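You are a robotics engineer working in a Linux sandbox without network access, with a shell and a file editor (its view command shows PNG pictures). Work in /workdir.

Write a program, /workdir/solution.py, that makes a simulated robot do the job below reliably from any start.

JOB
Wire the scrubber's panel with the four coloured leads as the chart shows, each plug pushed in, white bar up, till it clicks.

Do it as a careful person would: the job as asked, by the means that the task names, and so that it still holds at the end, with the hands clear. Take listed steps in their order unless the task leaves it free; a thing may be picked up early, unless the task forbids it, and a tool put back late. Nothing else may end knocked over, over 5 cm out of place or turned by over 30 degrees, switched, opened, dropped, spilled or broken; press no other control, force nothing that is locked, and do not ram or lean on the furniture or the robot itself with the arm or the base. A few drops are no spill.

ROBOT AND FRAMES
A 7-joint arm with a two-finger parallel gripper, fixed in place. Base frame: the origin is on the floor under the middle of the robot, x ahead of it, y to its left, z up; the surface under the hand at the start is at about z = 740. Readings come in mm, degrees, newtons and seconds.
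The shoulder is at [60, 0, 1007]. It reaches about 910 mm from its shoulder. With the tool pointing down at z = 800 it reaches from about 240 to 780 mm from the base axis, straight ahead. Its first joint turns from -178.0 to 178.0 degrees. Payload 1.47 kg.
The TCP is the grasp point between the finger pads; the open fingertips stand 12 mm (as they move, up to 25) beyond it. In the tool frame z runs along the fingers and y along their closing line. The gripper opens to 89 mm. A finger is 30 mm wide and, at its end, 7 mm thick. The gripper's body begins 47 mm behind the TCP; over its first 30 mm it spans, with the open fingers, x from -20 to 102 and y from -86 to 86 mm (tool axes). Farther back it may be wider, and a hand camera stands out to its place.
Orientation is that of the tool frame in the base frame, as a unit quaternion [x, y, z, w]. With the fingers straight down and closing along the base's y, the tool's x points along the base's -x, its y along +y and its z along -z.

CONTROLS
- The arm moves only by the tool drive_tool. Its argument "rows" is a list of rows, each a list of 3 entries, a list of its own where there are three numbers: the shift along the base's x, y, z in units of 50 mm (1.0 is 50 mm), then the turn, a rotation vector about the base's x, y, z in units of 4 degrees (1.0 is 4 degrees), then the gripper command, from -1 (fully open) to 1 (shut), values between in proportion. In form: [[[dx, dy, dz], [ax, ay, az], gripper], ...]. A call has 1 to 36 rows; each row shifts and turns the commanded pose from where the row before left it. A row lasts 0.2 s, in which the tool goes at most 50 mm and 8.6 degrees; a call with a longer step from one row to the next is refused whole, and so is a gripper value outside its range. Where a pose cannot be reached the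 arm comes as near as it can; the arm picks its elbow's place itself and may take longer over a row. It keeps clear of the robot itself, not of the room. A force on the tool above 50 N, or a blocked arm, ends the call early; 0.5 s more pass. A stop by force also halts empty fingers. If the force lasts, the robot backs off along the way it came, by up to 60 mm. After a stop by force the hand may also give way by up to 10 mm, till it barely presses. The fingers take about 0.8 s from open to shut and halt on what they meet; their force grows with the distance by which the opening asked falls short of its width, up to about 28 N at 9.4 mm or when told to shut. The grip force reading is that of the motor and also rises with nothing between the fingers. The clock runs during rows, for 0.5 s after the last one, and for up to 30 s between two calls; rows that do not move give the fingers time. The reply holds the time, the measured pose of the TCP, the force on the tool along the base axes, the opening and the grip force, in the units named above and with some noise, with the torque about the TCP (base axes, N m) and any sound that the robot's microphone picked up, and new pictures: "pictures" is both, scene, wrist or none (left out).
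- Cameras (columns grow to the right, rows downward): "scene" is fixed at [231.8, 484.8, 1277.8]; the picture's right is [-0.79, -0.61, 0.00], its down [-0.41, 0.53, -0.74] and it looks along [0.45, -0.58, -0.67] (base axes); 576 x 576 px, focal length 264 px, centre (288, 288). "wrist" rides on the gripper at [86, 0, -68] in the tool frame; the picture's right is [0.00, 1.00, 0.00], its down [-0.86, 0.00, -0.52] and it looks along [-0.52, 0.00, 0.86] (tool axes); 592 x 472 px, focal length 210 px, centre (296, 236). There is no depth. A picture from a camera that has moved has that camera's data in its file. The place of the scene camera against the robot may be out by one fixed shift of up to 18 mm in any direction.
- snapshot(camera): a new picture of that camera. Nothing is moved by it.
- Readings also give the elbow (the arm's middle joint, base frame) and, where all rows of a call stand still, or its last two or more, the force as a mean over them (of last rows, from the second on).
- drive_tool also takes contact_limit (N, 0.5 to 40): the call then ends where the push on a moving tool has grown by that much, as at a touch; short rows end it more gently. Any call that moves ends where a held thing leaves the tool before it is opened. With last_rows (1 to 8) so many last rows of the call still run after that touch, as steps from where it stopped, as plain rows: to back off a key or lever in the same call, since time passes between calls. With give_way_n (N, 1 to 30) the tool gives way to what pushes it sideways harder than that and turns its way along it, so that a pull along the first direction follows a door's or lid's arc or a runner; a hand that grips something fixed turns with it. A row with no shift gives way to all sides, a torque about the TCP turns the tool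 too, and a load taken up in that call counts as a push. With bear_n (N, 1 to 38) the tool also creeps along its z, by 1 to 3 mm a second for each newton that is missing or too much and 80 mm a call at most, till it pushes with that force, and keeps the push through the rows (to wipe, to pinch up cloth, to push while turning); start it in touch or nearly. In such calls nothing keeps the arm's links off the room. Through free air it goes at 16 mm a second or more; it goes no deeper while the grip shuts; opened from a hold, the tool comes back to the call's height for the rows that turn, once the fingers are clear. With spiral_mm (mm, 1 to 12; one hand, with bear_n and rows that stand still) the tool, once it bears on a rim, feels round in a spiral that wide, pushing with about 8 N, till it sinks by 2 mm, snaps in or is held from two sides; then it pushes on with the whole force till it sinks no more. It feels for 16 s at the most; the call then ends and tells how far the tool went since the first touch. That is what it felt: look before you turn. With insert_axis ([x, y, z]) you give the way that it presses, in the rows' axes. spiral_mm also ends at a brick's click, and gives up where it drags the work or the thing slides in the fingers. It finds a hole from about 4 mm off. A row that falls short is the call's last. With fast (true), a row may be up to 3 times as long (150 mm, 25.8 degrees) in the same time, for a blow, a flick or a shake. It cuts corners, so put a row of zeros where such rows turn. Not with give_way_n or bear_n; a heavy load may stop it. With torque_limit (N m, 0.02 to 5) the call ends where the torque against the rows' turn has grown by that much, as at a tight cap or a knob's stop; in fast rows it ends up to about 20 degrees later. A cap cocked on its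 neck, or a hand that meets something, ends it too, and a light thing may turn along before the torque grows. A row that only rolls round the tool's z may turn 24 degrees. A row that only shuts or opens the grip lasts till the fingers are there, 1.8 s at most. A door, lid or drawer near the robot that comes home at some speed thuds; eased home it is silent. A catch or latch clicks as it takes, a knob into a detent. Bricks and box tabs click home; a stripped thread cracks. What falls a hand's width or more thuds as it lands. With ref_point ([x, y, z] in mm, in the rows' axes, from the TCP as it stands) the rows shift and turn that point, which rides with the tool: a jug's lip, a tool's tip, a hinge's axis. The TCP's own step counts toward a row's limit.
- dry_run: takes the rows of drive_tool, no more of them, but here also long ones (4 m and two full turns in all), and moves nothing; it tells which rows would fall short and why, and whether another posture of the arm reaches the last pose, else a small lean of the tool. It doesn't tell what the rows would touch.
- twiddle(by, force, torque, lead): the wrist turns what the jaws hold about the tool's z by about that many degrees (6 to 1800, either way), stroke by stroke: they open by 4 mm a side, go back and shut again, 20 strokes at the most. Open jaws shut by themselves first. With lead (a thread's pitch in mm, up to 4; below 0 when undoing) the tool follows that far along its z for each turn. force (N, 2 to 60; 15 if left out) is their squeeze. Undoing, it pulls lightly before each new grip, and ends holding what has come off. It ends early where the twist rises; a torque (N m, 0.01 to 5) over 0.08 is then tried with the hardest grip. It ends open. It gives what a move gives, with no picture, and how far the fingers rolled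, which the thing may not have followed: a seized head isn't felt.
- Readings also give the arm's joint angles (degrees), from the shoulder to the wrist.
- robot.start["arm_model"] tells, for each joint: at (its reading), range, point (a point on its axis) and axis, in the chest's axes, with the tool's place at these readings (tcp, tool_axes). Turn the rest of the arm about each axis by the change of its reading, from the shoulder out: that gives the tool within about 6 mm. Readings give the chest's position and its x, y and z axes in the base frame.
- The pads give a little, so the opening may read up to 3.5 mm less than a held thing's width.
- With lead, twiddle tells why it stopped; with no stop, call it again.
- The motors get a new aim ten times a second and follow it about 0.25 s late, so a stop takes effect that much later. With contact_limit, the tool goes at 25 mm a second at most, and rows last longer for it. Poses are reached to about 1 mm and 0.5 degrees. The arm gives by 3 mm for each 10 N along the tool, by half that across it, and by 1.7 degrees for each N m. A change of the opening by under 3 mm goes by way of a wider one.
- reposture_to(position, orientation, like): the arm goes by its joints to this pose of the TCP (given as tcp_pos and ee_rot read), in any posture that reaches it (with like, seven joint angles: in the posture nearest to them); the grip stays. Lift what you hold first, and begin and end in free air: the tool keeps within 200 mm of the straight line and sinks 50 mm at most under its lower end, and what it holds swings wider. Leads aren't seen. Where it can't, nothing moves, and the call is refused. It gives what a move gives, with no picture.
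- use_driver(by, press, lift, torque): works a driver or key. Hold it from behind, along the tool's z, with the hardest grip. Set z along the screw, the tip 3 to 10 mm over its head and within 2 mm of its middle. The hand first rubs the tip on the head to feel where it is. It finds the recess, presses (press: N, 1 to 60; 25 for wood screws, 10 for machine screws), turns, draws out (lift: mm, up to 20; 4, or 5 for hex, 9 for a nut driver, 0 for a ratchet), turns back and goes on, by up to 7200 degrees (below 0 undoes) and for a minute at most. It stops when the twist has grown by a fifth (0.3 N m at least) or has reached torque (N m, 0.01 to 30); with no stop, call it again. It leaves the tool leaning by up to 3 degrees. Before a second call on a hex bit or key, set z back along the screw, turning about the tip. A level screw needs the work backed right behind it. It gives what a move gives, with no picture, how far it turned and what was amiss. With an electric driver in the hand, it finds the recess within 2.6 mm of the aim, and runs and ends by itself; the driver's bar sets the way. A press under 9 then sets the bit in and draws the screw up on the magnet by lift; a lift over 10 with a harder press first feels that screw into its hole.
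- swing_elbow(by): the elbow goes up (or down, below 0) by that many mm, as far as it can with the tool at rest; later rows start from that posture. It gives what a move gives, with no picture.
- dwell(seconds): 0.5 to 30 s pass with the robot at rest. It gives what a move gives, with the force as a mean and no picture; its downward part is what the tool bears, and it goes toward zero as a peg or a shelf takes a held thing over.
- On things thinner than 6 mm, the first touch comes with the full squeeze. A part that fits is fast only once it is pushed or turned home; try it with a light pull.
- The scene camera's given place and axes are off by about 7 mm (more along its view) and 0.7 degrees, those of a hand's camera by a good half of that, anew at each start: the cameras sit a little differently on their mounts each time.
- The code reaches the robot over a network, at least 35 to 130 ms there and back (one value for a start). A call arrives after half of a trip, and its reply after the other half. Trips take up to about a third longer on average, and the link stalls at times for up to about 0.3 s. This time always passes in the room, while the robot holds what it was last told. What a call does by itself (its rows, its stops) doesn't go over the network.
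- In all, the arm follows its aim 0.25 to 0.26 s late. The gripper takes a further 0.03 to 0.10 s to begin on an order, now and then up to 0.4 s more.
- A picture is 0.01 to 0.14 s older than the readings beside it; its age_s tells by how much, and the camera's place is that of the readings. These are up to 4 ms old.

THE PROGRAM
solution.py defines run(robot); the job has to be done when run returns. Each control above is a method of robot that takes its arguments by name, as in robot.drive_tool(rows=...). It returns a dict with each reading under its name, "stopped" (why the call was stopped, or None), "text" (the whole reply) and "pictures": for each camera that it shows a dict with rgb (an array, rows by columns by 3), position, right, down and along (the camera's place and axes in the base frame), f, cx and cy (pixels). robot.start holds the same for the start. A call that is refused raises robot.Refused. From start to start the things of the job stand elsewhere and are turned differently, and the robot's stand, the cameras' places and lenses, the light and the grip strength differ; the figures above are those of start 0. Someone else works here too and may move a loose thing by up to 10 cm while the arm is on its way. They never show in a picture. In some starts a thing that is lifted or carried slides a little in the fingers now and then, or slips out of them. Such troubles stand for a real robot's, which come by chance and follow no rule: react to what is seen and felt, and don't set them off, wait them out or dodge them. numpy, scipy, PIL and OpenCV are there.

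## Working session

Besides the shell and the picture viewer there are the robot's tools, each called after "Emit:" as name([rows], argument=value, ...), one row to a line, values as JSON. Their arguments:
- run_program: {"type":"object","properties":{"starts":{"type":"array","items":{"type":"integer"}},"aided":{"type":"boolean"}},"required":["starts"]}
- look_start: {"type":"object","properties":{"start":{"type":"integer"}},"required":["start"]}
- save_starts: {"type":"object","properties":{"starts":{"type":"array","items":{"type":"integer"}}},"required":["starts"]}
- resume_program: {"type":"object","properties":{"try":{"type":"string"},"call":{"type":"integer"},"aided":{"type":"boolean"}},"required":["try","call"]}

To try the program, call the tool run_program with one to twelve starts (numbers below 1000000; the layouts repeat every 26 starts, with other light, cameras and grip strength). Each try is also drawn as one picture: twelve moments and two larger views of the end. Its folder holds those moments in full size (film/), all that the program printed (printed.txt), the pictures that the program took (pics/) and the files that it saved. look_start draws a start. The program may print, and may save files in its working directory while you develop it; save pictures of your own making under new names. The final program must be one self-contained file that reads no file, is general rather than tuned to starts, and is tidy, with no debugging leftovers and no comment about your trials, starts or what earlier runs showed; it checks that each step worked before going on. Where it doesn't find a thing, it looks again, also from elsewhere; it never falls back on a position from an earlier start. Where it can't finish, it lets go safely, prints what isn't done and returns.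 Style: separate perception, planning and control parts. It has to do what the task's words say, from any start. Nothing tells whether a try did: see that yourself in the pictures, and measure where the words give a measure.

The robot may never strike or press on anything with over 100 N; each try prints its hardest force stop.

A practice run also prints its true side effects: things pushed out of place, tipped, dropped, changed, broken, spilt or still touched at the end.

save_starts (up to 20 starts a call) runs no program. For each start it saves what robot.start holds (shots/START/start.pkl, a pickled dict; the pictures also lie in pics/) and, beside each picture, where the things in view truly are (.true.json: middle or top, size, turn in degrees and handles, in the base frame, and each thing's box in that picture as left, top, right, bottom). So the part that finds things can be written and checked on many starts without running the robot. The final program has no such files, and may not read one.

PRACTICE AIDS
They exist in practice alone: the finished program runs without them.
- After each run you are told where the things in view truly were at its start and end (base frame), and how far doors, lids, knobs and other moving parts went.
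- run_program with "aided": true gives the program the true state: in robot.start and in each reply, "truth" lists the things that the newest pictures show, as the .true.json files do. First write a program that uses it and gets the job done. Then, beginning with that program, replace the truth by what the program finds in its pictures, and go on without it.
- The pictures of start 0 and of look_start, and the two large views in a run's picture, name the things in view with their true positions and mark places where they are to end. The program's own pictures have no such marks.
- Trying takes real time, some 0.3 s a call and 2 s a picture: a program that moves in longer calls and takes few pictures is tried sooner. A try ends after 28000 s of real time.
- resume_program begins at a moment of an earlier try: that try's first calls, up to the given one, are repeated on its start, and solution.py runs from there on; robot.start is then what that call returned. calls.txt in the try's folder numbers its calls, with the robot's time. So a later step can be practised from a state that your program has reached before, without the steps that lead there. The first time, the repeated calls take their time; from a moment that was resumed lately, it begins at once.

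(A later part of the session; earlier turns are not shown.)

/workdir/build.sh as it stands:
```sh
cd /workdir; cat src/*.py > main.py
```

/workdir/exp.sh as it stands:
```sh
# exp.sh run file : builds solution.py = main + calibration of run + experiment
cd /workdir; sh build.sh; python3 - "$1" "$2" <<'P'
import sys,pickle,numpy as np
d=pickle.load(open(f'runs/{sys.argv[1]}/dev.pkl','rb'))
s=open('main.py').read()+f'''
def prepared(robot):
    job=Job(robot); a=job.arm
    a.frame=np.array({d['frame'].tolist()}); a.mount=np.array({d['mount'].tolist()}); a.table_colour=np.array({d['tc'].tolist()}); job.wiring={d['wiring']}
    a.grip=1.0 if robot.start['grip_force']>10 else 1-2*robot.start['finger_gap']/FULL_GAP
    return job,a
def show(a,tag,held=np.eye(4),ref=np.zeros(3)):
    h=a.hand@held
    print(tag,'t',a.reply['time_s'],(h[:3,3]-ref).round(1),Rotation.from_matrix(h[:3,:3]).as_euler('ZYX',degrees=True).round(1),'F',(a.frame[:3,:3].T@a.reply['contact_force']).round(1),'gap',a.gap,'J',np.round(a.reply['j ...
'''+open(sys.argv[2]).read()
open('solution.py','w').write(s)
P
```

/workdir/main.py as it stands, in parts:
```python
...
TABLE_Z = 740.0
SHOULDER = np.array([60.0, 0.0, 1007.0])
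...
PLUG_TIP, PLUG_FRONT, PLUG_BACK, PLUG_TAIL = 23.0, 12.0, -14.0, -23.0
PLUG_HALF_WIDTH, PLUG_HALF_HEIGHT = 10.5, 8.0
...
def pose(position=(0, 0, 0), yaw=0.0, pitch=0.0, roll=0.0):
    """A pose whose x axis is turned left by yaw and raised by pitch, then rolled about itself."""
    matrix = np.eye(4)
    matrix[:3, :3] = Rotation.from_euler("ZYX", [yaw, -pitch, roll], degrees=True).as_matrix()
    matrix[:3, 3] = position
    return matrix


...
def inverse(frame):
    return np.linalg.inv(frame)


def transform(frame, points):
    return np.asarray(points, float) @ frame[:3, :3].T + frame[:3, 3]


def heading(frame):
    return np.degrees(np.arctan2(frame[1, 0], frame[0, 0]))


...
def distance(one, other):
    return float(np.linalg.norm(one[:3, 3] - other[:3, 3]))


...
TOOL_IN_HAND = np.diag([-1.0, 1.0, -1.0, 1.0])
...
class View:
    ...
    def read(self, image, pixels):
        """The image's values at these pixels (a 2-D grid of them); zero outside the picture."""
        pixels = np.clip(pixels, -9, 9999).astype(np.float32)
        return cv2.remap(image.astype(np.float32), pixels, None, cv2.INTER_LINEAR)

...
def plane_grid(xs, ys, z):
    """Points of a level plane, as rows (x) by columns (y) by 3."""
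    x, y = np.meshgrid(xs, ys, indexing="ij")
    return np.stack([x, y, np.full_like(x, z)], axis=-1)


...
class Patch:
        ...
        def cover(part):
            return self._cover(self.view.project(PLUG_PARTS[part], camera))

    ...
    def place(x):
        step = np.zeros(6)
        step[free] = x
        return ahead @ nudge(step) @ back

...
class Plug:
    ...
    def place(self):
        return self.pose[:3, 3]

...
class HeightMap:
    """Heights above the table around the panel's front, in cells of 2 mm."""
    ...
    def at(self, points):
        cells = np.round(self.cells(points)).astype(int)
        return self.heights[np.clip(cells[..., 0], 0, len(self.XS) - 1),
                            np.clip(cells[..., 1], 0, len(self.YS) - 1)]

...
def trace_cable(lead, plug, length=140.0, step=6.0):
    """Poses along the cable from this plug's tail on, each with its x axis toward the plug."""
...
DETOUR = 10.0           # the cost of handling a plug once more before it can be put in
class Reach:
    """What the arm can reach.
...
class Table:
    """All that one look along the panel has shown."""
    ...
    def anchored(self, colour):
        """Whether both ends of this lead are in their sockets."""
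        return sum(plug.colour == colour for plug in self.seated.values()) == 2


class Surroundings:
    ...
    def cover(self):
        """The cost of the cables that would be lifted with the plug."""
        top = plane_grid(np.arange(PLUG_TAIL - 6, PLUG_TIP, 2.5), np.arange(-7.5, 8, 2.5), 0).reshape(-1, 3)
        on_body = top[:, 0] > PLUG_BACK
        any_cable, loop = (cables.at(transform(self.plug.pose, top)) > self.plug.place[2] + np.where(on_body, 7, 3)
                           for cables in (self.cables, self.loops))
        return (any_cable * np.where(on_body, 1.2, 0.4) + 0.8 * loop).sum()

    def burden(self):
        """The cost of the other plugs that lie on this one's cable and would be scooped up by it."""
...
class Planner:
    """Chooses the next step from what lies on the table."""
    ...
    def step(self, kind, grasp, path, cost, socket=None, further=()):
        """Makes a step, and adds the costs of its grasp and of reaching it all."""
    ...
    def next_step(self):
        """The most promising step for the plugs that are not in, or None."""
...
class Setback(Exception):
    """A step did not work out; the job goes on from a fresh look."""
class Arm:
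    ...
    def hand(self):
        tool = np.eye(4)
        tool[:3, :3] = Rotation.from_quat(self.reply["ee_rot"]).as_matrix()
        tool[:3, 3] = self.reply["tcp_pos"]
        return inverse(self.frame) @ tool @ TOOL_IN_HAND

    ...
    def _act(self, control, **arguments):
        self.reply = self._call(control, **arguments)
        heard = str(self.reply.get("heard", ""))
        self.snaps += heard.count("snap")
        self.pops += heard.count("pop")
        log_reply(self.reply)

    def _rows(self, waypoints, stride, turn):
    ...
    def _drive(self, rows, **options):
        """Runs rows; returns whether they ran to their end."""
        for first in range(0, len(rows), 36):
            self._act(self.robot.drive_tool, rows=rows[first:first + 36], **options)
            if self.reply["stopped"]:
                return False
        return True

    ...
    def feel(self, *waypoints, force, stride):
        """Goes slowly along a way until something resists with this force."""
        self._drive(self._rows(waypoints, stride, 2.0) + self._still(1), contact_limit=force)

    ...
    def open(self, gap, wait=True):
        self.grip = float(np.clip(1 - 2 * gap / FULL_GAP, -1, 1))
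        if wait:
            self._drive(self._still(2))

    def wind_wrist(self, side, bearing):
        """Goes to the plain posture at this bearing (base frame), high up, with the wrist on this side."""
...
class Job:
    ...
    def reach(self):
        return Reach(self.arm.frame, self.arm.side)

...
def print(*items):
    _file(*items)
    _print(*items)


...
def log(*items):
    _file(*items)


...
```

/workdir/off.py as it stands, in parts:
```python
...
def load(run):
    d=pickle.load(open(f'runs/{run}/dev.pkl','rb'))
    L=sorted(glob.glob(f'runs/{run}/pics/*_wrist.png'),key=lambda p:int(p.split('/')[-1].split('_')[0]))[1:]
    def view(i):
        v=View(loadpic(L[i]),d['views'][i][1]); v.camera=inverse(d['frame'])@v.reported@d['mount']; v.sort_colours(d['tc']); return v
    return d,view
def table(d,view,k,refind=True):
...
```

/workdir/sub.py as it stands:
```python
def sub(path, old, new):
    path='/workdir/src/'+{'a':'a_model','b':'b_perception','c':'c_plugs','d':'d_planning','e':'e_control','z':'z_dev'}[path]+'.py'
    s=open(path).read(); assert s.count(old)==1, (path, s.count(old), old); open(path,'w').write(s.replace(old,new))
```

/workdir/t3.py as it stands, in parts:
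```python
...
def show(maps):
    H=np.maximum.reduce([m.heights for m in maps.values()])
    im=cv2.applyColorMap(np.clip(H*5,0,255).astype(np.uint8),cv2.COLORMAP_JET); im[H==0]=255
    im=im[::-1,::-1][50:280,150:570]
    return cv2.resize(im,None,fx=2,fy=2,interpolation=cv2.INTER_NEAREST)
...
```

```bash
cd /workdir && cat > clasp.py <<'E'
import glob,pickle,gzip,sys,re,numpy as np
from main import *
import main; main._file=lambda *a:None
import builtins; print=builtins.print
def tables(run):
    C=pickle.load(gzip.open(f'cache/{run}.pkl'))
    for t in C['tables']:
        s=t['s']
        yield C,s,Table({c:HeightMap(h.astype(np.float32)/4) for c,h in t['leads'].items()},[Plug(*p) for p in s['loose']],{n:Plug(*p) for n,p in s['seated'].items()})
def clasps(T,plug,goal):
    course=trace_cable(T.leads[plug.colour],plug,240)
    way=np.linspace(plug.place,goal,120); out=[]
    own=T.leads[plug.colour]
    for c,lead in T.leads.items():
        if c==plug.colour: continue
        passes=ndimage.label(ndimage.binary_closing(lead.at(way)>0,iterations=3))[1]
        pts=np.array([transform(plug.pose,[x,0,0]) for x in (-14,-20)]+[p[:3,3] for p in course])
        pts=np.concatenate([np.linspace(a,b,3,endpoint=False) for a,b in zip(pts,pts[1:])])
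        hit=np.flatnonzero(lead.at(pts)>0)
        if len(hit) and passes:
            near=pts[hit[0]]+plane_grid(np.arange(-12,13,2.),np.arange(-12,13,2.),0).reshape(-1,3)
            a,b=lead.at(near),own.at(near)
            out.append((c,passes,int(hit[0]*2),round(float(np.median(a[a>0])-np.median(b[b>0]))) if (b>0).any() and (a>0).any() else None,T.anchored(c)))
    return out
if __name__=='__main__':
  for f in sorted(glob.glob('cache/*.pkl')):
    run=f[6:-4]; L=open(f'runs/{run}/log.txt').read().split('\n')
    steps={}; k=-1
    for i,l in enumerate(L):
        if l.startswith('SURVEY'): k=int(l.split()[1])
        if l.startswith('STEP insert') or l.startswith('STEP lay'): steps[k]=[l,'']
        if l.startswith('Setb') and k in steps: steps[k][1]=l[14:70]
    for k,(C,s,T) in enumerate(tables(run)):
        if k in steps:
            l=steps[k][0]; col=l.split()[2]; hand=np.array(re.search(r'hand \[(.*?)\]',l).group(1).split(),float); to=np.array(re.search(r'to \[(.*?)\]',l).group(1).split(),float)
            plug=min((p for p in T.loose if p.colour==col),key=lambda p:np.linalg.norm(p.place-hand))
            r=clasps(T,plug,to)
            if r: print(run,k,l.split()[1],col,l.split()[5],plug.place.round()[:2],r,steps[k][1])
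E
sleep 200; cat c1.txt | wc -l; OMP_NUM_THREADS=1 python clasp.py
```

```text
24
020_start27 6 insert yellow 2 [ -63. -241.] [('green', 1, 78, 4, True)] 
020_start28 2 insert yellow 2 [ -59. -249.] [('green', 1, 98, 8, False)] 
020_start28 6 lay red None [-139.   93.] [('blue', 1, 30, 3, True)] 
020_start30 2 insert blue 4 [-29. 153.] [('red', 1, 140, 10, False)] 
020_start30 3 insert green 7 [-105.  -84.] [('yellow', 1, 14, -1, False)] 
020_start37 2 insert green 5 [-124.   17.] [('red', 1, 40, -1, False)] 
020_start37 5 insert red 0 [-71. 119.] [('blue', 1, 88, 9, True)] 
020_start39 5 lay red None [-72. -86.] [('green', 1, 4, -12, False)] 
020_start39 7 insert blue 4 [-32. 133.] [('red', 1, 86, 4, True)] 
020_start39 10 insert green 7 [ -53. -133.] [('yellow', 1, 10, -10, True)] 
020_start48 5 insert red 0 [-109.  110.] [('blue', 1, 46, 3, True)]  red plug: the arm fell short
020_start48 6 insert red 0 [-105.  114.] [('blue', 1, 52, 4, True)] 
020_start50 1 insert blue 4 [-119.  205.] [('red', 2, 26, -4, False)] 
020_start50 8 insert red 0 [-22. 135.] [('blue', 1, 80, -1, True)] 
020_start51 4 insert green 5 [-115.   40.] [('red', 1, 14, -3, False)] 
020_start51 6 insert blue 4 [-39.  91.] [('red', 1, 42, -1, True)] 
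020_start55 3 insert green 7 [-162. -106.] [('yellow', 1, 70, 0, False)] 
020_start66 4 insert red 0 [-39. 108.] [('blue', 1, 112, 4, True)] 
020_start66 5 insert yellow 2 [-135. -192.] [('green', 1, 60, 0, False)] 
020_start66 9 insert green 5 [-176.   45.] [('yellow', 1, 172, -8, True)]  green plug: the plug would not go in
025_start53 6 insert yellow 2 [ -67. -244.] [('green', 1, 80, 4, True)] 
025_start54 1 insert yellow 2 [ -58. -249.] [('green', 1, 88, 8, False)] 
025_start54 6 lay red None [-135.  100.] [('blue', 1, 34, -1, True)] 
025_start54 8 lay green None [-104.   70.] [('red', 1, 4, -17, True), ('yellow', 1, 18, 2, True), ('blue', 1, 34, -7, True)] 
025_start56 2 insert blue 4 [-29. 153.] [('red', 1, 144, 6, False)] 
025_start56 5 insert green 7 [ -76. -127.] [('yellow', 1, 66, -7, False)] 
025_start63 6 insert red 0 [-71. 119.] [('blue', 1, 94, 12, True)]  red plug: the arm was stopped: stopped in row 4: the he
025_start63 7 insert red 0 [-71. 119.] [('blue', 1, 92, 9, True)] 
025_start64 9 lay blue None [-115.  113.] [('red', 1, 4, 0, True)] 
025_start65 6 lay red None [-87. -78.] [('yellow', 1, 118, 20, False), ('blue', 1, 38, 12, True)] 
025_start65 7 lay red None [-71.  99.] [('yellow', 1, 0, -16, False)] 
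025_start65 8 insert red 3 [-63. 125.] [('yellow', 1, 82, -4, False)] 
025_start73 3 insert blue 4 [-34. 234.] [('red', 1, 58, 0, True)] 
025_start73 9 insert green 7 [ -49. -113.] [('yellow', 1, 32, -3, True)] 
025_start74 5 insert red 0 [-108.  110.] [('blue', 1, 46, 4, True)] 
025_start77 8 insert blue 4 [-33. 130.] [('red', 1, 92, 8, True)] 
025_start81 3 insert green 7 [-162. -106.] [('yellow', 1, 72, 0, False)] 
025_start92 4 insert red 0 [-39. 108.] [('blue', 1, 106, 4, True)] 
025_start92 5 insert yellow 2 [-135. -191.] [('green', 1, 60, 2, False)] 
025_start92 6 lay yellow None [-128. -259.] [('green', 1, 48, 1, False)] 
025_start92 10 lay green None [-124.   32.] [('yellow', 1, 38, 3, True), ('blue', 2, 4, -4, True)] 
025_start92 11 lay green None [-97. -40.] [('yellow', 1, 56, -4, True), ('blue', 1, 6, -11, True)]  green plug: the plug is no longer where it was
025_start92 12 lay green None [-98. -39.] [('yellow', 1, 62, -4, True)]  green plug: the plug is no longer where it was
025_start92 13 lay green None [-96. -40.] [('blue', 2, 4, -8, True)]  green plug: the arm was stopped: stopped in row 6: the 
025_start92 14 lay green None [-112.  -30.] [('yellow', 1, 56, -3, True), ('blue', 2, 6, -17, True)]  green plug: the plug is no longer where it was
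025_start92 15 insert green 5 [-112.  -31.] [('yellow', 1, 56, -3, True), ('blue', 1, 8, -10, True)]  green plug: the fingers did not close squarely on the p
026_start26 6 insert red 0 [-66. 136.] [('blue', 1, 82, 4, True)] 
026_start31 5 insert blue 1 [-108.  243.] [('red', 1, 68, 0, False)] 
026_start31 10 lay green None [-135.   58.] [('red', 1, 0, 3, False), ('yellow', 1, 24, 3, True), ('blue', 1, 8, 16, True)] 
026_start31 14 lay red None [-106.   66.] [('blue', 1, 16, -6, True)] 
026_start31 18 insert red 0 [-42. 129.] [('blue', 1, 4, -10, True)] 
026_start32 4 insert green 7 [-83. -98.] [('yellow', 1, 38, -9, False)] 
026_start32 6 insert yellow 2 [-133.  -87.] [('green', 1, 64, 0, False)] 
026_start32 9 lay red None [-44. 161.] [('blue', 2, 0, -8, True)] 
026_start34 3 insert blue 4 [-175.  168.] [('red', 1, 14, -4, False)]  blue plug: the arm was stopped: stopped in row 5: the h
026_start34 4 lay blue None [-169.  168.] [('red', 1, 14, -4, False)] 
026_start35 6 insert red 0 [-103.  168.] [('blue', 1, 46, 2, False)] 
026_start36 1 insert blue 4 [-157.  108.] [('red', 1, 16, -4, False)]  blue plug: the arm was stopped: stopped in row 17: the 
026_start36 3 insert blue 4 [-143.   86.] [('red', 1, 28, -4, False)] 
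026_start36 4 insert red 0 [-80. 131.] [('blue', 1, 66, 4, True)] 
026_start41 5 insert red 0 [-45. 134.] [('blue', 1, 70, 0, True)] 
026_start42 2 insert yellow 2 [ -68. -206.] [('green', 1, 92, 4, False)] 
026_start43 4 insert yellow 2 [ -64. -233.] [('green', 1, 60, 6, False)] 
026_start43 6 insert red 0 [-116.  127.] [('blue', 2, 36, 2, True)] 
026_start44 4 insert red 0 [-92. 135.] [('blue', 1, 56, 6, True)] 
026_start44 9 insert yellow 2 [ -89. -210.] [('green', 1, 70, 6, True)] 
026_start45 1 insert yellow 2 [-141. -176.] [('green', 1, 60, -6, False)] 
026_start45 5 insert red 0 [-132.  115.] [('blue', 1, 58, 2, False)] 
026_start59 2 insert blue 4 [-36. 236.] [('red', 1, 138, 2, False)]  blue plug: a call was refused: it found no way there; n
026_start59 6 insert green 7 [ -37. -133.] [('yellow', 1, 18, -5, True)] 
026_start59 7 insert blue 4 [-36. 236.] [('red', 1, 104, 4, True)] 
```

```bash
cd /workdir && cat sub.py && cat > dec.py <<'E'
# dec.py out [run k ...] : planner decisions on cached surveys
import sys,glob,pickle,time
from clasp import *
out={}; sel=sys.argv[2:]
if sel and not sel[0].startswith('%'): main._file=builtins.print
for n,f in enumerate(sorted(glob.glob('cache/*.pkl'))):
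    run=f[6:-4]
    if sel and (n%2!=int(sel[0][1]) if sel[0].startswith('%') else run!=sel[0]): continue
    for k,(C,s,T) in enumerate(tables(run)):
        if not T.loose or (sel[1:] and str(k) not in sel[1:]): continue
        st=Planner(Reach(C['frame'],s['side']),T,C['wiring'],[]).next_step()
        out[run,k]=st and (st.kind,st.grasp.plug.colour,st.grasp.part,st.socket,st.grasp.gap,st.grasp.hand[:3,3].round().tolist(),st.path[-1][:3,3].round().tolist(),round(float(st.cost),1))
        if sel[1:]: print(k,out[run,k])
pickle.dump(out,open(sys.argv[1],'wb'))
E
export OMP_NUM_THREADS=1; time (python dec.py d0a.pkl %0 & python dec.py d0b.pkl %1; wait)
```

```text
def sub(path, old, new):
    path='/workdir/src/'+{'a':'a_model','b':'b_perception','c':'c_plugs','d':'d_planning','e':'e_control','z':'z_dev'}[path]+'.py'
    s=open(path).read(); assert s.count(old)==1, (path, s.count(old), old); open(path,'w').write(s.replace(old,new))
real	6m28.950s
user	10m48.079s
sys	0m1.596s
```

```bash
cd /workdir && cat > ed.py <<'E'
from sub import sub
sub('c','def trace_cable(lead, plug, length=140.0, step=6.0):','def trace_cable(lead, plug, length=220.0, step=6.0):')
sub('d','''    def clutter(self, spot):''','''    @functools.cached_property
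    def overlying(self):
        """The other leads that cross this plug's cable, unless they clearly pass under it."""
        own, leads = self.table.leads[self.plug.colour], []
        for lead in self.table.leads.values():
            for piece in [self.plug.pose @ pose([PLUG_TAIL, 0, 0])] + self.own_cable if lead is not own else ():
                near = transform(piece, plane_grid(np.arange(-4.0, 5, 2), np.arange(-4.0, 5, 2), 0))
                if lead.at(near).max() > max(own.at(near).max() - 2, 0):
                    leads.append(lead)
                    break
        return leads

    def tangle(self, goal):
        """The cost of winding the cable round several leads at once, as the plug is carried back over them."""
        way = np.linspace(self.plug.place, goal[:3, 3], 120)
        return 1.5 * DETOUR * max(0, sum(lead.at(way).any() for lead in self.overlying) - 1)

    def clutter(self, spot):''')
sub('d','''        grasps = sorted(grasps, key=lambda grasp: grasp.cost)[:8]
''','''        grasps.sort(key=lambda grasp: grasp.cost)
        grasps = grasps[:8] + [grasp for grasp in grasps[8:] if distance(grasp.hand, plug.pose) > 130][:4]
''')
sub('d','''(45, 75, 105)) if grasps''','''(45, 75, 105, 150)) if grasps''')
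sub('d','''            lay.cost += around.cover() + around.burden()''','''            lay.cost += around.cover() + around.burden() + around.tangle(lay.path[-1])''')
sub('d','''                step.cost += regret + around.cover() + around.burden()''','''                step.cost += regret + around.cover() + around.burden() + around.tangle(step.path[-1])''')
sub('d','''        if drag:
''','''        log("         drag", drag and (drag.cost, drag.grasp.cost, drag.grasp.hand[:3, 3].round(), drag.path[-1][:3, 3].round()), "lay", lay and lay.cost, len(around.overlying))
        if drag:
''')
E
python ed.py && sh build.sh && export OMP_NUM_THREADS=1 && python dec.py /dev/null 026_start31 4 5 6 10 && python dec.py /dev/null 025_start92 6 7 10 11
```

```text
      option red 0 regret 18.5 cover 0.0 burden 7.2 0.8
      option yellow 6 regret 0.0 cover 0.0 burden 2.0 None
      option green 5 regret 14.9 cover 22.0 burden 0.0 56.5
      option blue 1 regret 39.1 cover 0.0 burden 0.0 0.0
      option blue 4 regret 0.3 cover 0.0 burden 0.0 1.8
4 ('insert', 'blue', 'body', 4, 31.0, [-36.0, 249.0, 28.0], [-43.0, -25.0, 59.0], 2.1)
      option red 0 regret 20.0 cover 0.0 burden 7.2 0.8
      option yellow 6 regret 0.0 cover 0.0 burden 2.0 None
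      option green 5 regret 14.8 cover 17.6 burden 0.0 49.1
      option blue 1 regret 7.6 cover 0.0 burden 0.0 0.0
5 ('insert', 'blue', 'body', 1, 36.0, [-111.0, 238.0, 26.0], [-39.0, 190.0, 57.0], 7.6)
      option red 0 regret 14.1 cover 164.0 burden 6.3 None
      option yellow 6 regret 0.0 cover 0.0 burden 2.0 None
      option green 5 regret 14.5 cover 28.8 burden 0.0 69.7
         drag (np.float64(12.499677556594191), np.float64(0.0), array([-158., -210.,   27.]), array([-173., -168.,   28.])) lay 11.162419806467168 0
      remedy yellow 6 ('lay', 'body', 13.2)
6 ('lay', 'yellow', 'body', None, 36.0, [-162.0, -200.0, 26.0], [-75.0, -189.0, 28.0], 17.9)
      option green 5 regret 0.0 cover 36.4 burden 0.0 61.0
         drag (np.float64(13.150459744051698), np.float64(9.0), array([-164., -135.,   25.]), array([-221., -222.,   26.])) lay 3.956600749366202 2
      remedy green 5 ('drag', 'cable', 15.2)
10 ('drag', 'green', 'cable', None, 22.0, [-164.0, -135.0, 25.0], [-221.0, -222.0, 26.0], 19.1)
      option yellow 6 regret 0.0 cover 0.0 burden 0.0 None
      option green 5 regret 15.5 cover 40.4 burden 0.0 87.4
         drag (np.float64(13.497517692371224), np.float64(0.0), array([-127., -265.,   26.]), array([-155., -230.,   28.])) lay 4.051099373585663 1
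      remedy yellow 6 ('lay', 'body', 4.1)
6 ('lay', 'yellow', 'body', None, 36.0, [-129.0, -254.0, 26.0], [-105.0, -159.0, 28.0], 12.4)
      option yellow 6 regret 1.9 cover 0.0 burden 0.0 0.5
      option green 5 regret 0.0 cover 38.8 burden 0.0 34.6
7 ('insert', 'yellow', 'body', 6, 36.0, [-60.0, -187.0, 26.0], [-39.0, -190.0, 57.0], 2.4)
      option green 5 regret 0.0 cover 26.4 burden 0.0 34.2
         drag (np.float64(13.408127402757911), np.float64(9.363), array([-176., -151.,   25.]), array([-174., -301.,   26.])) lay 14.090500371984508 2
      remedy green 5 ('drag', 'cable', 15.4)
10 ('drag', 'green', 'cable', None, 22.0, [-176.0, -151.0, 25.0], [-174.0, -301.0, 26.0], 19.2)
      option green 5 regret 0.0 cover 0.0 burden 0.0 None
         drag (np.float64(10.381753228904952), np.float64(6.5), array([-177., -142.,   25.]), array([-170., -217.,   26.])) lay 10.73166361189936 2
      remedy green 5 ('drag', 'cable', 20.4)
11 ('drag', 'green', 'cable', None, 22.0, [-177.0, -142.0, 25.0], [-170.0, -217.0, 26.0], 22.2)
```

```bash
cd /workdir && export OMP_NUM_THREADS=1; (python dec.py d1a.pkl %0 & python dec.py d1b.pkl %1; wait); cat > cmp.py <<'E'
import pickle,sys
def L(n): return {**pickle.load(open(f'{n}a.pkl','rb')),**pickle.load(open(f'{n}b.pkl','rb'))}
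a,b=L(sys.argv[1]),L(sys.argv[2]); print(len(a))
for k in sorted(a):
    if (a[k] and a[k][:7])!=(b[k] and b[k][:7]): print(k,'\n   ',a[k],'\n   ',b[k])
E
python cmp.py d0 d1
```

```text
423
('020_start28', 6) 
    ('lay', 'red', 'body', None, 31.0, [-135.0, 97.0, 26.0], [-65.0, 233.0, 27.0], 20.9) 
    ('drag', 'green', 'cable', None, 22.0, [-172.0, -128.0, 25.0], [-198.0, -198.0, 26.0], 17.6)
('020_start28', 7) 
    ('drag', 'green', 'cable', None, 22.0, [-171.0, -124.0, 25.0], [-217.0, -183.0, 26.0], 21.6) 
    ('drag', 'green', 'cable', None, 22.0, [-174.0, -136.0, 25.0], [-220.0, -195.0, 26.0], 19.6)
('020_start28', 10) 
    ('drag', 'red', 'cable', None, 22.0, [-199.0, 85.0, 25.0], [-193.0, 11.0, 26.0], 26.6) 
    ('drag', 'red', 'cable', None, 22.0, [-209.0, 64.0, 25.0], [-166.0, 2.0, 26.0], 19.1)
('020_start28', 12) 
    ('drag', 'red', 'body', None, 27.0, [-133.0, 182.0, 26.0], [-200.0, 216.0, 28.0], 26.8) 
    ('drag', 'red', 'cable', None, 22.0, [-211.0, -9.0, 25.0], [-171.0, -72.0, 26.0], 27.5)
('020_start30', 11) 
    ('drag', 'red', 'cable', None, 22.0, [-114.0, 72.0, 25.0], [-128.0, 146.0, 26.0], 20.0) 
    ('drag', 'red', 'cable', None, 22.0, [-174.0, 171.0, 25.0], [-223.0, 228.0, 26.0], 19.9)
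('020_start37', 6) 
    ('drag', 'red', 'cable', None, 14.0, [-127.0, 117.0, 25.0], [-145.0, 76.0, 26.0], 26.0) 
    ('drag', 'red', 'cable', None, 22.0, [-186.0, 183.0, 25.0], [-212.0, 219.0, 26.0], 19.7)
('020_start50', 10) 
    ('drag', 'red', 'cable', None, 22.0, [-108.0, 74.0, 25.0], [-135.0, 110.0, 26.0], 23.1) 
    ('drag', 'red', 'cable', None, 22.0, [-194.0, 186.0, 25.0], [-203.0, 260.0, 26.0], 18.7)
('020_start55', 5) 
    ('lay', 'yellow', 'body', None, 36.0, [-143.0, -217.0, 26.0], [-75.0, -189.0, 28.0], 18.1) 
    ('drag', 'yellow', 'cable', None, 22.0, [-155.0, -183.0, 30.0], [-62.0, -65.0, 30.0], 15.8)
('020_start66', 11) 
    ('drag', 'green', 'cable', None, 22.0, [-95.0, -51.0, 25.0], [-121.0, -87.0, 26.0], 21.0) 
    ('drag', 'green', 'cable', None, 22.0, [-84.0, -50.0, 25.0], [-127.0, -111.0, 26.0], 20.7)
('025_start54', 6) 
    ('lay', 'red', 'body', None, 36.0, [-138.0, 96.0, 26.0], [-75.0, 259.0, 28.0], 28.3) 
    ('drag', 'green', 'cable', None, 22.0, [-157.0, -152.0, 25.0], [-188.0, -220.0, 26.0], 18.8)
('025_start54', 7) 
    ('insert', 'red', 'body', 0, 36.0, [-64.0, 251.0, 28.0], [-43.0, 290.0, 59.0], 21.7) 
    ('drag', 'green', 'cable', None, 22.0, [-154.0, -154.0, 25.0], [-217.0, -237.0, 26.0], 20.4)
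('025_start54', 8) 
    ('lay', 'green', 'body', None, 31.0, [-106.0, 81.0, 31.0], [-62.0, -75.0, 29.0], 16.5) 
    ('drag', 'green', 'cable', None, 22.0, [-119.0, -30.0, 25.0], [-85.0, -129.0, 26.0], 22.0)
('025_start56', 11) 
    ('drag', 'red', 'cable', None, 22.0, [-72.0, 19.0, 59.0], [-141.0, -60.0, 34.0], 63.8) 
    ('drag', 'red', 'cable', None, 22.0, [-72.0, 19.0, 59.0], [-219.0, 49.0, 34.0], 61.8)
('025_start63', 3) 
    ('insert', 'green', 'body', 5, 36.0, [-124.0, 10.0, 28.0], [-43.0, -75.0, 59.0], 1.1) 
    ('insert', 'blue', 'body', 4, 36.0, [-162.0, 184.0, 26.0], [-39.0, -25.0, 57.0], 5.3)
('025_start63', 8) 
    ('drag', 'red', 'cable', None, 14.0, [-121.0, 109.0, 25.0], [-143.0, 70.0, 26.0], 20.8) 
    ('drag', 'red', 'cable', None, 22.0, [-185.0, 185.0, 25.0], [-223.0, 249.0, 26.0], 19.6)
('025_start63', 9) 
    ('lay', 'red', 'body', None, 31.0, [-86.0, 37.0, 29.0], [-94.0, 115.0, 31.0], 21.9) 
    ('drag', 'red', 'cable', None, 22.0, [-194.0, 174.0, 25.0], [-202.0, 249.0, 26.0], 18.2)
('025_start65', 6) 
    ('lay', 'red', 'body', None, 25.0, [-81.0, -84.0, 46.0], [-66.0, 105.0, 32.0], 13.3) 
    ('insert', 'yellow', 'body', 6, 36.0, [-83.0, -205.0, 27.0], [-39.0, -190.0, 57.0], 20.0)
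('025_start92', 8) 
    ('drag', 'green', 'cable', None, 22.0, [-150.0, -28.0, 42.0], [-212.0, -69.0, 34.0], 20.5) 
    ('drag', 'green', 'cable', None, 22.0, [-150.0, -28.0, 42.0], [-68.0, -154.0, 34.0], 18.0)
('025_start92', 9) 
    ('lay', 'green', 'body', None, 27.0, [-139.0, 65.0, 31.0], [-64.0, -75.0, 32.0], 37.3) 
    ('drag', 'green', 'cable', None, 22.0, [-166.0, -122.0, 25.0], [-213.0, -216.0, 26.0], 18.8)
('025_start92', 10) 
    ('lay', 'green', 'body', None, 27.0, [-124.0, 41.0, 30.0], [-64.0, -75.0, 30.0], 34.3) 
    ('drag', 'green', 'cable', None, 22.0, [-176.0, -151.0, 25.0], [-174.0, -301.0, 26.0], 19.2)
('025_start92', 11) 
    ('lay', 'green', 'body', None, 30.0, [-101.0, -43.0, 66.0], [-66.0, -91.0, 39.0], 16.4) 
    ('drag', 'green', 'cable', None, 22.0, [-177.0, -142.0, 25.0], [-170.0, -217.0, 26.0], 22.2)
('025_start92', 13) 
    ('lay', 'green', 'body', None, 36.0, [-102.0, -42.0, 63.0], [-67.0, -92.0, 38.0], 10.7) 
    ('drag', 'green', 'body', None, 36.0, [-102.0, -42.0, 63.0], [-95.0, -116.0, 40.0], 18.0)
('025_start92', 14) 
    ('lay', 'green', 'body', None, 30.0, [-118.0, -30.0, 61.0], [-66.0, -118.0, 39.0], 12.4) 
    ('drag', 'green', 'body', None, 30.0, [-118.0, -30.0, 61.0], [-193.0, -24.0, 41.0], 20.2)
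('025_start92', 15) 
    ('insert', 'green', 'body', 5, 31.0, [-119.0, -42.0, 60.0], [-39.0, -75.0, 64.0], 7.0) 
    ('drag', 'green', 'body', None, 36.0, [-110.0, -26.0, 60.0], [-185.0, -24.0, 37.0], 16.2)
('026_start31', 9) 
    ('lay', 'green', 'body', None, 36.0, [-137.0, 72.0, 32.0], [-60.0, -75.0, 32.0], 17.1) 
    ('drag', 'green', 'cable', None, 22.0, [-166.0, -121.0, 25.0], [-224.0, -209.0, 26.0], 18.9)
('026_start31', 10) 
    ('lay', 'green', 'body', None, 36.0, [-137.0, 72.0, 32.0], [-60.0, -75.0, 32.0], 34.2) 
    ('drag', 'green', 'cable', None, 22.0, [-164.0, -135.0, 25.0], [-221.0, -222.0, 26.0], 19.1)
('026_start31', 13) 
    ('drag', 'red', 'cable', None, 22.0, [-167.0, -41.0, 25.0], [-232.0, -3.0, 26.0], 27.4) 
    ('drag', 'red', 'cable', None, 22.0, [-168.0, -65.0, 25.0], [-233.0, -27.0, 26.0], 27.1)
('026_start31', 14) 
    ('lay', 'red', 'body', None, 27.0, [-115.0, 58.0, 35.0], [-85.0, 260.0, 32.0], 30.4) 
    ('drag', 'red', 'cable', None, 22.0, [-215.0, -48.0, 25.0], [-185.0, -195.0, 26.0], 26.5)
('026_start42', 6) 
    ('drag', 'blue', 'cable', None, 22.0, [-181.0, 108.0, 25.0], [-163.0, 67.0, 26.0], 19.4) 
    ('drag', 'blue', 'cable', None, 22.0, [-173.0, 117.0, 25.0], [-181.0, 43.0, 26.0], 19.2)
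```

```bash
cd /workdir && cat > ed.py <<'E'
from sub import sub
sub('d','''        """The other leads that cross this plug's cable, unless they clearly pass under it."""
        own, leads = self.table.leads[self.plug.colour], []
        for lead in self.table.leads.values():
            for piece in [self.plug.pose @ pose([PLUG_TAIL, 0, 0])] + self.own_cable if lead is not own else ():
                near = transform(piece, plane_grid(np.arange(-4.0, 5, 2), np.arange(-4.0, 5, 2), 0))
                if lead.at(near).max() > max(own.at(near).max() - 2, 0):
                    leads.append(lead)
                    break
        return leads
''','''        """The leads that lie across this plug's cable."""
        around = plane_grid(np.arange(-4.0, 5, 2), np.arange(-4.0, 5, 2), 0).reshape(-1, 3)
        near = np.array([transform(piece, around) for piece in [self.plug.pose @ pose([PLUG_TAIL, 0, 0])] + self.own_cable])
        own = np.maximum(self.table.leads[self.plug.colour].at(near).max(axis=1), 4)
        return [lead for lead in self.table.leads.values() if (lead.at(near).max(axis=1) > own + 1).any()]
''')
sub('d','''        return 1.5 * DETOUR * max(0, sum(lead.at(way).any() for lead in self.overlying) - 1)''',
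'''        count = sum(lead.at(way).any() for lead in self.overlying) if self.plug.place[2] < 20 else 0
        return 1.5 * DETOUR * max(0, count - 1)''')
sub('d','''    A cable's height is only roughly known, so it is best to reach far below it.
    """
    found = []
    for index, piece in list(enumerate(around.own_cable))[2::2]:
''','''    A cable's height is only roughly known, so it is best to reach far below it.
    Far from the plug it is taken only if it runs straight, since a pull would merely unbend it.
    """
    found = []
    for index, piece in list(enumerate(around.own_cable))[2::2]:
        arc = (index + 1) * CABLE_STEP - PLUG_TAIL
        if arc > STIFF_LENGTH and distance(piece, around.plug.pose) < 0.95 * arc:
            break
''')
sub('c','def trace_cable(lead, plug, length=220.0, step=6.0):','def trace_cable(lead, plug, length=220.0, step=CABLE_STEP):')
sub('a','CABLE_LENGTH = 390.0\n','CABLE_LENGTH = 390.0\nCABLE_STEP = 6.0\nSTIFF_LENGTH = 165.0    # so far from its plug, a cable still takes it along sideways\n')
sub('d','''[grasp for grasp in grasps[8:] if distance(grasp.hand, plug.pose) > 130][:4]''','''[grasp for grasp in grasps[8:] if distance(grasp.hand, plug.pose) > STIFF_LENGTH][:3]''')
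sub('d','''            for grasp in grasps:
                sweep =''','''            for grasp in grasps:
                chord = (grasp.hand - plug.pose)[:3, 3]
                if length > 120 or np.linalg.norm(chord) > STIFF_LENGTH:
                    if grasp.part == "body" or chord @ way < 0.88 * np.linalg.norm(chord):
                        continue
                sweep =''')
E
python ed.py && sh build.sh && export OMP_NUM_THREADS=1; (python dec.py d1a.pkl %0 & python dec.py d1b.pkl %1; wait); python cmp.py d0 d1
```

```text
423
('020_start28', 6) 
    ('lay', 'red', 'body', None, 31.0, [-135.0, 97.0, 26.0], [-65.0, 233.0, 27.0], 20.9) 
    ('drag', 'green', 'cable', None, 22.0, [-172.0, -128.0, 25.0], [-198.0, -198.0, 26.0], 17.6)
('020_start28', 7) 
    ('drag', 'green', 'cable', None, 22.0, [-171.0, -124.0, 25.0], [-217.0, -183.0, 26.0], 21.6) 
    ('drag', 'green', 'cable', None, 22.0, [-174.0, -136.0, 25.0], [-220.0, -195.0, 26.0], 19.6)
('020_start28', 12) 
    ('drag', 'red', 'body', None, 27.0, [-133.0, 182.0, 26.0], [-200.0, 216.0, 28.0], 26.8) 
    ('drag', 'red', 'cable', None, 22.0, [-210.0, 26.0, 25.0], [-250.0, 47.0, 26.0], 29.9)
('020_start37', 6) 
    ('drag', 'red', 'cable', None, 14.0, [-127.0, 117.0, 25.0], [-145.0, 76.0, 26.0], 26.0) 
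    ('drag', 'red', 'cable', None, 22.0, [-184.0, 171.0, 25.0], [-210.0, 208.0, 26.0], 20.6)
('020_start50', 10) 
    ('drag', 'red', 'cable', None, 22.0, [-108.0, 74.0, 25.0], [-135.0, 110.0, 26.0], 23.1) 
    ('drag', 'red', 'cable', None, 22.0, [-191.0, 210.0, 25.0], [-201.0, 284.0, 26.0], 19.3)
('020_start66', 11) 
    ('drag', 'green', 'cable', None, 22.0, [-95.0, -51.0, 25.0], [-121.0, -87.0, 26.0], 21.0) 
    ('drag', 'green', 'cable', None, 22.0, [-84.0, -50.0, 25.0], [-127.0, -111.0, 26.0], 20.7)
('025_start54', 6) 
    ('lay', 'red', 'body', None, 36.0, [-138.0, 96.0, 26.0], [-75.0, 259.0, 28.0], 28.3) 
    ('drag', 'green', 'cable', None, 14.0, [-158.0, -140.0, 25.0], [-190.0, -208.0, 26.0], 20.0)
('025_start54', 7) 
    ('insert', 'red', 'body', 0, 36.0, [-64.0, 251.0, 28.0], [-43.0, 290.0, 59.0], 21.7) 
    ('drag', 'green', 'cable', None, 22.0, [-154.0, -154.0, 25.0], [-217.0, -237.0, 26.0], 20.4)
('025_start54', 8) 
    ('lay', 'green', 'body', None, 31.0, [-106.0, 81.0, 31.0], [-62.0, -75.0, 29.0], 16.5) 
    ('drag', 'green', 'cable', None, 22.0, [-119.0, -30.0, 25.0], [-85.0, -129.0, 26.0], 22.0)
('025_start63', 9) 
    ('lay', 'red', 'body', None, 31.0, [-86.0, 37.0, 29.0], [-94.0, 115.0, 31.0], 21.9) 
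    ('drag', 'red', 'cable', None, 22.0, [-194.0, 174.0, 25.0], [-238.0, 235.0, 26.0], 21.7)
('025_start65', 6) 
    ('lay', 'red', 'body', None, 25.0, [-81.0, -84.0, 46.0], [-66.0, 105.0, 32.0], 13.3) 
    ('lay', 'red', 'body', None, 25.0, [-81.0, -84.0, 46.0], [-96.0, 105.0, 32.0], 12.8)
('025_start92', 8) 
    ('drag', 'green', 'cable', None, 22.0, [-150.0, -28.0, 42.0], [-212.0, -69.0, 34.0], 20.5) 
    ('drag', 'green', 'cable', None, 22.0, [-164.0, -132.0, 25.0], [-211.0, -226.0, 26.0], 18.8)
('025_start92', 9) 
    ('lay', 'green', 'body', None, 27.0, [-139.0, 65.0, 31.0], [-64.0, -75.0, 32.0], 37.3) 
    ('drag', 'green', 'cable', None, 22.0, [-166.0, -122.0, 25.0], [-213.0, -216.0, 26.0], 18.8)
('025_start92', 10) 
    ('lay', 'green', 'body', None, 27.0, [-124.0, 41.0, 30.0], [-64.0, -75.0, 30.0], 34.3) 
    ('drag', 'green', 'cable', None, 22.0, [-176.0, -151.0, 25.0], [-174.0, -301.0, 26.0], 19.2)
('026_start31', 9) 
    ('lay', 'green', 'body', None, 36.0, [-137.0, 72.0, 32.0], [-60.0, -75.0, 32.0], 17.1) 
    ('drag', 'green', 'cable', None, 22.0, [-166.0, -121.0, 25.0], [-224.0, -209.0, 26.0], 18.9)
('026_start31', 10) 
    ('lay', 'green', 'body', None, 36.0, [-137.0, 72.0, 32.0], [-60.0, -75.0, 32.0], 34.2) 
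    ('drag', 'green', 'cable', None, 22.0, [-164.0, -135.0, 25.0], [-221.0, -222.0, 26.0], 19.1)
('026_start31', 13) 
    ('drag', 'red', 'cable', None, 22.0, [-167.0, -41.0, 25.0], [-232.0, -3.0, 26.0], 27.4) 
    ('drag', 'red', 'cable', None, 22.0, [-169.0, -53.0, 25.0], [-234.0, -15.0, 26.0], 27.1)
('026_start42', 6) 
    ('drag', 'blue', 'cable', None, 22.0, [-181.0, 108.0, 25.0], [-163.0, 67.0, 26.0], 19.4) 
    ('drag', 'blue', 'cable', None, 22.0, [-173.0, 117.0, 25.0], [-181.0, 43.0, 26.0], 19.2)
```

```bash
cd /workdir && cat > x7.py <<'E'
def run(robot):
    job,a=prepared(robot); show(a,'start'); print('elbow',a.reply['elbow'])
    here=a.frame@a.hand; bearing=np.degrees(np.arctan2(here[1,3],here[0,3]-60)); print(bearing,here[:3,3])
    def attempt(tag):
        try: a.wind_wrist(1,bearing); show(a,tag+' ok'); return True
        except Setback as s: print(tag,s); show(a,tag); return False
    if attempt('plain'): return
    a._act(robot.swing_elbow,by=300); show(a,'swung'); print(a.reply['text'][:600])
    attempt('after swing')
E
sh exp.sh 026_start59 x7.py
```

```text
(no output)
```

Emit:
resume_program(try="026_start59", call=106)

```text
start 59: the program ran to its end; ended at 206 s after 2 calls; force stops 0; side effects: none; picture: runs/027_start59/film.png
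truly, at the start (base frame, mm): red lead middle [410.0, 233.0, 743.0]; red plug middle [405.0, 359.0, 748.0], turned -108.0 degrees; red plug middle [501.0, 320.0, 748.0], turned -108.0 degrees; blue lead middle [307.0, 347.0, 743.0]; blue plug middle [291.0, 472.0, 748.0], turned -107.0 degrees; blue plug middle [391.0, 442.0, 748.0], turned -102.0 degrees; yellow lead middle [628.0, 10.0, 743.0]; yellow plug middle [699.0, 115.0, 748.0], turned -153.0 degrees; yellow plug middle [753.0, 26.0, 748.0], turned -149.0 degrees; green lead middle [522.0, 120.0, 743.0]; green plug middle [551.0, 242.0, 748.0], turned -126.0 degrees; green plug middle [633.0, 179.0, 748.0], turned -130.0 degrees
truly, at the end (base frame, mm): red lead middle [342.0, 354.0, 754.0]; red plug middle [369.0, 496.0, 780.0], turned 7.0 degrees; red plug middle [495.0, 330.0, 748.0], turned 178.0 degrees; blue lead middle [307.0, 347.0, 743.0]; blue plug middle [291.0, 472.0, 748.0], turned -107.0 degrees; blue plug middle [391.0, 442.0, 748.0], turned -104.0 degrees; yellow lead middle [628.0, 10.0, 743.0]; yellow plug middle [699.0, 115.0, 748.0], turned -153.0 degrees; yellow plug middle [753.0, 26.0, 748.0], turned -149.0 degrees; green lead middle [552.0, 128.0, 752.0]; green plug middle [627.0, 238.0, 780.0], turned 123.0 degrees; green plug middle [634.0, 177.0, 748.0], turned -160.0 degrees
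start t 202.5 [-155.3  330.3  257.7] [57.7 -0.5  1. ] F [-0.4  0.3 -0.1] gap 88.7 J [163, 17, -103, 114, 18, 71, 130]
elbow [4.4, 67.3, 1291.4]
66.98656693614396 [239.5 422.6 998.1]
plain ok t 206.1 [-154.3  330.3  259.5] [56.9 -0.1 -0.2] F [ 0.6 -0.5  0.1] gap 88.7 J [66, -3, 0, 115, 0, 68, 145]
```

```bash
cd /workdir && cat > ed.py <<'E'
from sub import sub
sub('e','''        place = pose([SHOULDER[0], 0, TABLE_Z + 260], bearing) @ pose([460, 0, 0])
        self._drive(self._rows([inverse(self.frame) @ place @ pose(yaw=35 * self.side)], 36.0, 7.0))
        tool = place @ pose(yaw=35 * side) @ TOOL_IN_HAND
        self._act(self.robot.reposture_to, position=tool[:3, 3].tolist(),
                  orientation=Rotation.from_matrix(tool[:3, :3]).as_quat().tolist(),
                  like=[bearing, 10, 0, 103, 0, 67, 145 * side])
''','''        for radius, shoulder, elbow in ((460, 10, 103), (530, 20, 88), (410, -15, 125)):
            place = pose([SHOULDER[0], 0, TABLE_Z + 260], bearing) @ pose([radius, 0, 0])
            self._drive(self._rows([inverse(self.frame) @ place @ pose(yaw=35 * self.side)], 36.0, 7.0))
            tool = place @ pose(yaw=35 * side) @ TOOL_IN_HAND
            try:
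                return self._act(self.robot.reposture_to, position=tool[:3, 3].tolist(),
                                 orientation=Rotation.from_matrix(tool[:3, :3]).as_quat().tolist(),
                                 like=[bearing, shoulder, 0, elbow, 0, 180 - shoulder - elbow, 145 * side])
            except Setback as setback:
                print("The arm kept its posture:", setback)
        raise Setback("the arm found no way to its plain posture")
''')
sub('e','''        log("   down", (arm.hand[:3, 3] - grasp.hand[:3, 3]).round(1))
''','''        if grasp.part == "body" and arm.reply["stopped"] and 3 < distance(arm.hand, grasp.hand) < 10:
            # The fingers are astride the plug already; drawn in, they get past a neighbour.
            log("   narrowing", (arm.hand[:3, 3] - grasp.hand[:3, 3]).round(1))
            arm.open(grasp.plug.width + 3)
            arm.feel(grasp.hand, force=self.GUARD, stride=2)
        log("   down", (arm.hand[:3, 3] - grasp.hand[:3, 3]).round(1))
''')
sub('c','''    @property
    def propped(self):''','''    @property
    def width(self):
        return 2 * (PLUG_HALF_WIDTH + PLUG_HALF_HEIGHT - self.half_height)

    @property
    def propped(self):''')
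E
python ed.py; cat > x7.py <<'E'
def run(robot):
    job,a=prepared(robot); show(a,'start')
    bearing=job.reach.bearing(np.array([-63,222,0.]))+heading(a.frame); print(bearing)
    a.wind_wrist(1,bearing); show(a,'ok')
E
sh exp.sh 026_start59 x7.py
```

```text
(no output)
```

Emit:
resume_program(try="026_start59", call=106)

```text
start 59: the program ran to its end; ended at 207 s after 2 calls; force stops 0; side effects: none; picture: runs/028_start59/film.png
truly, at the start (base frame, mm): red lead middle [410.0, 233.0, 743.0]; red plug middle [405.0, 359.0, 748.0], turned -108.0 degrees; red plug middle [501.0, 320.0, 748.0], turned -108.0 degrees; blue lead middle [307.0, 347.0, 743.0]; blue plug middle [291.0, 472.0, 748.0], turned -107.0 degrees; blue plug middle [391.0, 442.0, 748.0], turned -102.0 degrees; yellow lead middle [628.0, 10.0, 743.0]; yellow plug middle [699.0, 115.0, 748.0], turned -153.0 degrees; yellow plug middle [753.0, 26.0, 748.0], turned -149.0 degrees; green lead middle [522.0, 120.0, 743.0]; green plug middle [551.0, 242.0, 748.0], turned -126.0 degrees; green plug middle [633.0, 179.0, 748.0], turned -130.0 degrees
truly, at the end (base frame, mm): red lead middle [342.0, 354.0, 754.0]; red plug middle [369.0, 496.0, 780.0], turned 7.0 degrees; red plug middle [495.0, 330.0, 748.0], turned 178.0 degrees; blue lead middle [307.0, 347.0, 743.0]; blue plug middle [291.0, 472.0, 748.0], turned -107.0 degrees; blue plug middle [391.0, 442.0, 748.0], turned -104.0 degrees; yellow lead middle [628.0, 10.0, 743.0]; yellow plug middle [699.0, 115.0, 748.0], turned -153.0 degrees; yellow plug middle [753.0, 26.0, 748.0], turned -149.0 degrees; green lead middle [552.0, 128.0, 752.0]; green plug middle [627.0, 238.0, 780.0], turned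 123.0 degrees; green plug middle [634.0, 177.0, 748.0], turned -160.0 degrees
start t 202.5 [-155.3  330.3  257.7] [57.7 -0.5  1. ] F [-0.4  0.3 -0.1] gap 88.7 J [163, 17, -103, 114, 18, 71, 130]
52.001210261422955
ok t 206.7 [-124.3  213.7  259.3] [41.8  0.   0.2] F [ 0.7 -0.6  0.2] gap 88.7 J [52, -3, 0, 115, 0, 68, 145]
```

```bash
cd /workdir && cat > final.sh <<'E'
cd /workdir; cat src/[a-e]*.py | grep -vE '^\s*log(_[a-z]+)?\(' > final.py; python3 -m py_compile final.py && wc -l final.py
E
cat > lint.py <<'E'
import ast,re,collections
s=open('final.py').read(); t=ast.parse(s)
words=collections.Counter(re.findall(r'[A-Za-z_][A-Za-z_0-9]*',s))
for n in ast.walk(t):
    names=[]
    if isinstance(n,(ast.FunctionDef,ast.ClassDef)): names=[n.name]
    if isinstance(n,ast.Name) and isinstance(n.ctx,ast.Store): names=[n.id]
    if isinstance(n,ast.Attribute) and isinstance(n.ctx,ast.Store): names=[n.attr]
    if isinstance(n,ast.alias): names=[n.asname or n.name]
    for x in names:
        if words[x]<2: print('unused',x,getattr(n,'lineno',0))
for f in ast.walk(t):
    if isinstance(f,ast.FunctionDef):
        st={n.id for n in ast.walk(f) if isinstance(n,ast.Name) and isinstance(n.ctx,ast.Store)}|{a.arg for a in f.args.args}
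        ld={n.id for n in ast.walk(f) if isinstance(n,ast.Name) and isinstance(n.ctx,ast.Load)}
        for x in st-ld-{'_','self','cls'}: print('unused local',f.name,x)
        if f.end_lineno-f.lineno>36: print('long function',f.name,f.end_lineno-f.lineno)
for i,l in enumerate(s.split('\n'),1):
    if len(l)>112: print(i,len(l),l.strip())
E
sh final.sh; python3 lint.py
```

```text
1884 final.py
long function draw 37
176 114 cv2.fillConvexPoly(free, cv2.convexHull(np.clip(self.project(solid), -999, 1999).astype(np.int32)), 0)
603 124 flat, flat_cost = refine_plug(patches, pose([*fit[:2, 3], PLUG_HALF_HEIGHT], heading(fit)), [15, 15, 0.6, 0, 0, 40])
620 122 if again.match > max(0.8, plug.match - 0.04) and np.allclose(again.pose[:3, :3], plug.pose[:3, :3], atol=0.1):
648 114 total += nearness * cv2.filter2D(view.read(view.leads[colour] & view.free, pixels), -1, disc / disc.sum())
682 118 if any(np.linalg.norm((plug.place - spot)[:2]) < 12 + 0.7 * abs(plug.place[2] - height) for plug in sure):
689 114 rivals = [other for other in found if distance(plug.pose, other.pose) < 14 + 10 * other.vague]
691 122 found = sorted([other for other in found if other not in rivals] + [plug], key=lambda p: -p.match)
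711 119 fits = [refine_plug(patches, shifted(home, [x, 0, 0]), [10, 0.5, 0.2, 0, 2, 0], pivot=18) for x in (0, -8)]
715 122 if plug.match > 0.6 + 0.018 * max(0, -offset[0] - 2) and -13 < offset[0] < 4 and np.abs(offset[1:]).max() < 4:
785 115 codes[(cv2.dilate(mask.astype(np.uint8), np.ones((grow, grow), np.uint8)) > 0) & view.free] = 2 + index
814 123 maps[name].heights[:len(xs)] = np.where(taken.any(axis=0) & (middle > -4), np.maximum(middle + 2, 4), 4 * glimpsed)
902 120 hand = pose(camera - nearer * direction(bearing), yaw + toward * turn, pitch + lean) @ pose(-CAMERA_IN_HAND)
982 116 self.loops = HeightMap(sum((lead.heights for colour, lead in table.leads.items() if table.anchored(colour)),
1007 115 any_cable, loop = (cables.at(transform(self.plug.pose, top)) > self.plug.place[2] + np.where(on_body, 7, 3)
1025 124 near = np.array([transform(piece, around) for piece in [self.plug.pose @ pose([PLUG_TAIL, 0, 0])] + self.own_cable])
1106 125 cost = room_cost + front_cost + 0.4 * (tip - 1.5) + 0.1 * lean + 0.3 * askew + 1.5 * shallow + around.snag(hand, gap)
1125 113 hand = hand_astride(piece[:3, 3], heading(piece) + back, gap, FINGER_HALF_WIDTH, below, 0.3, 0, roll)
1155 113 return min((step for step in steps if step and step.cost < np.inf), key=lambda step: step.cost, default=None)
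1179 114 side, strain = self.reach.choose_side([grasp.hand, shifted(grasp.hand, [0, 0, 70]), *path[-2:], *further])
1181 120 if (old.kind, old.grasp.part) == (kind, grasp.part) and distance(old.grasp.plug.pose, grasp.plug.pose) < 25:
1191 114 entered, beyond = (shifted(socket_pose(socket), [x, 0, 0]) @ inverse(grasp.held) for x in (-3, 8))
1253 120 spots.sort(key=lambda spot: around.clutter(spot) + 0.01 * distance(spot, plug.pose) + 0.02 * abs(heading(spot)))
1270 115 grasps = grasps[:8] + [grasp for grasp in grasps[8:] if distance(grasp.hand, plug.pose) > STIFF_LENGTH][:3]
1284 113 cost = 0.15 * sum(around.snag(hand, 22.0 if grasp.part == "body" else 5.0) for hand in sweep[1:])
1303 123 swing = ((-200, 105, HAUL_Z, turn / 2), (-100, 185, HAUL_Z, turn), (-215, 130, 14, turn), (-215, 130, 4, turn))
1304 120 path = [raised] + [pose([x, anchor.place[1] + toward * y, z], 180 - toward * yaw) for x, y, z, yaw in swing]
1305 119 steps.append(self.step("haul", grasp, [piece @ inverse(grasp.held) for piece in path], 0.1 * (100 - turn)))
1328 113 errands += [Errand(loose[0], empty[0], loose[1].pose), Errand(loose[1], empty[1], loose[0].pose)]
1339 118 for anchor in self.table.seated.values() if anchor.colour == self.wiring[socket])
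1382 116 course = cable_course(socket_pose(first.socket), socket_pose(second[0].socket) if second else first.partner)
1392 113 start, goal = (y - errand.partner[1, 3] for y in (errand.plug.place[1], SOCKET_Y[errand.socket]))
1402 118 return [trouble(i, nothing) + still_to_come(frozenset([i])) - still_to_come(nothing) for i in range(len(errands))]
1603 116 arm.move(inverse(arm.frame) @ pose([SHOULDER[0], 0, TABLE_Z + 320], bearing) @ pose([380, 0, 0], 0, 12))
1620 113 views += self.look_from([(-130, 150 * side, 215, -10 * side, 0), (-170, -170 * side, 210, 45 * side, 10),
1643 116 ys = [y for _, y, _ in places] + [y for socket, y in enumerate(SOCKET_Y) if socket not in self.table.seated]
1646 117 low, high = (min(ys) - 40, max(ys) + 40) if ys and not self.arm.pops else (min(ys + [-290]), max(ys + [290]))
1663 124 seated = {socket: plug for socket, plug in {**self.table.seated, **find_seated(views, self.wiring)}.items() if plug}
1672 114 """Whether this plug is seen to be short of home; once all are in, by even a little more than the rest."""
1690 122 new = fit_plug([patch] + patches_of(self.views, old.colour, old.place, others=others)[:2], old.colour, alone).pose
1691 117 change = pose(new[:3, 3] * [1, 1, 0], heading(new)) @ inverse(pose(old.place * [1, 1, 0], heading(old.pose)))
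1789 124 self.set_down(grasp, self.planner.putting_down(replace(grasp, plug=step.grasp.plug), arm.hand @ grasp.held))
```

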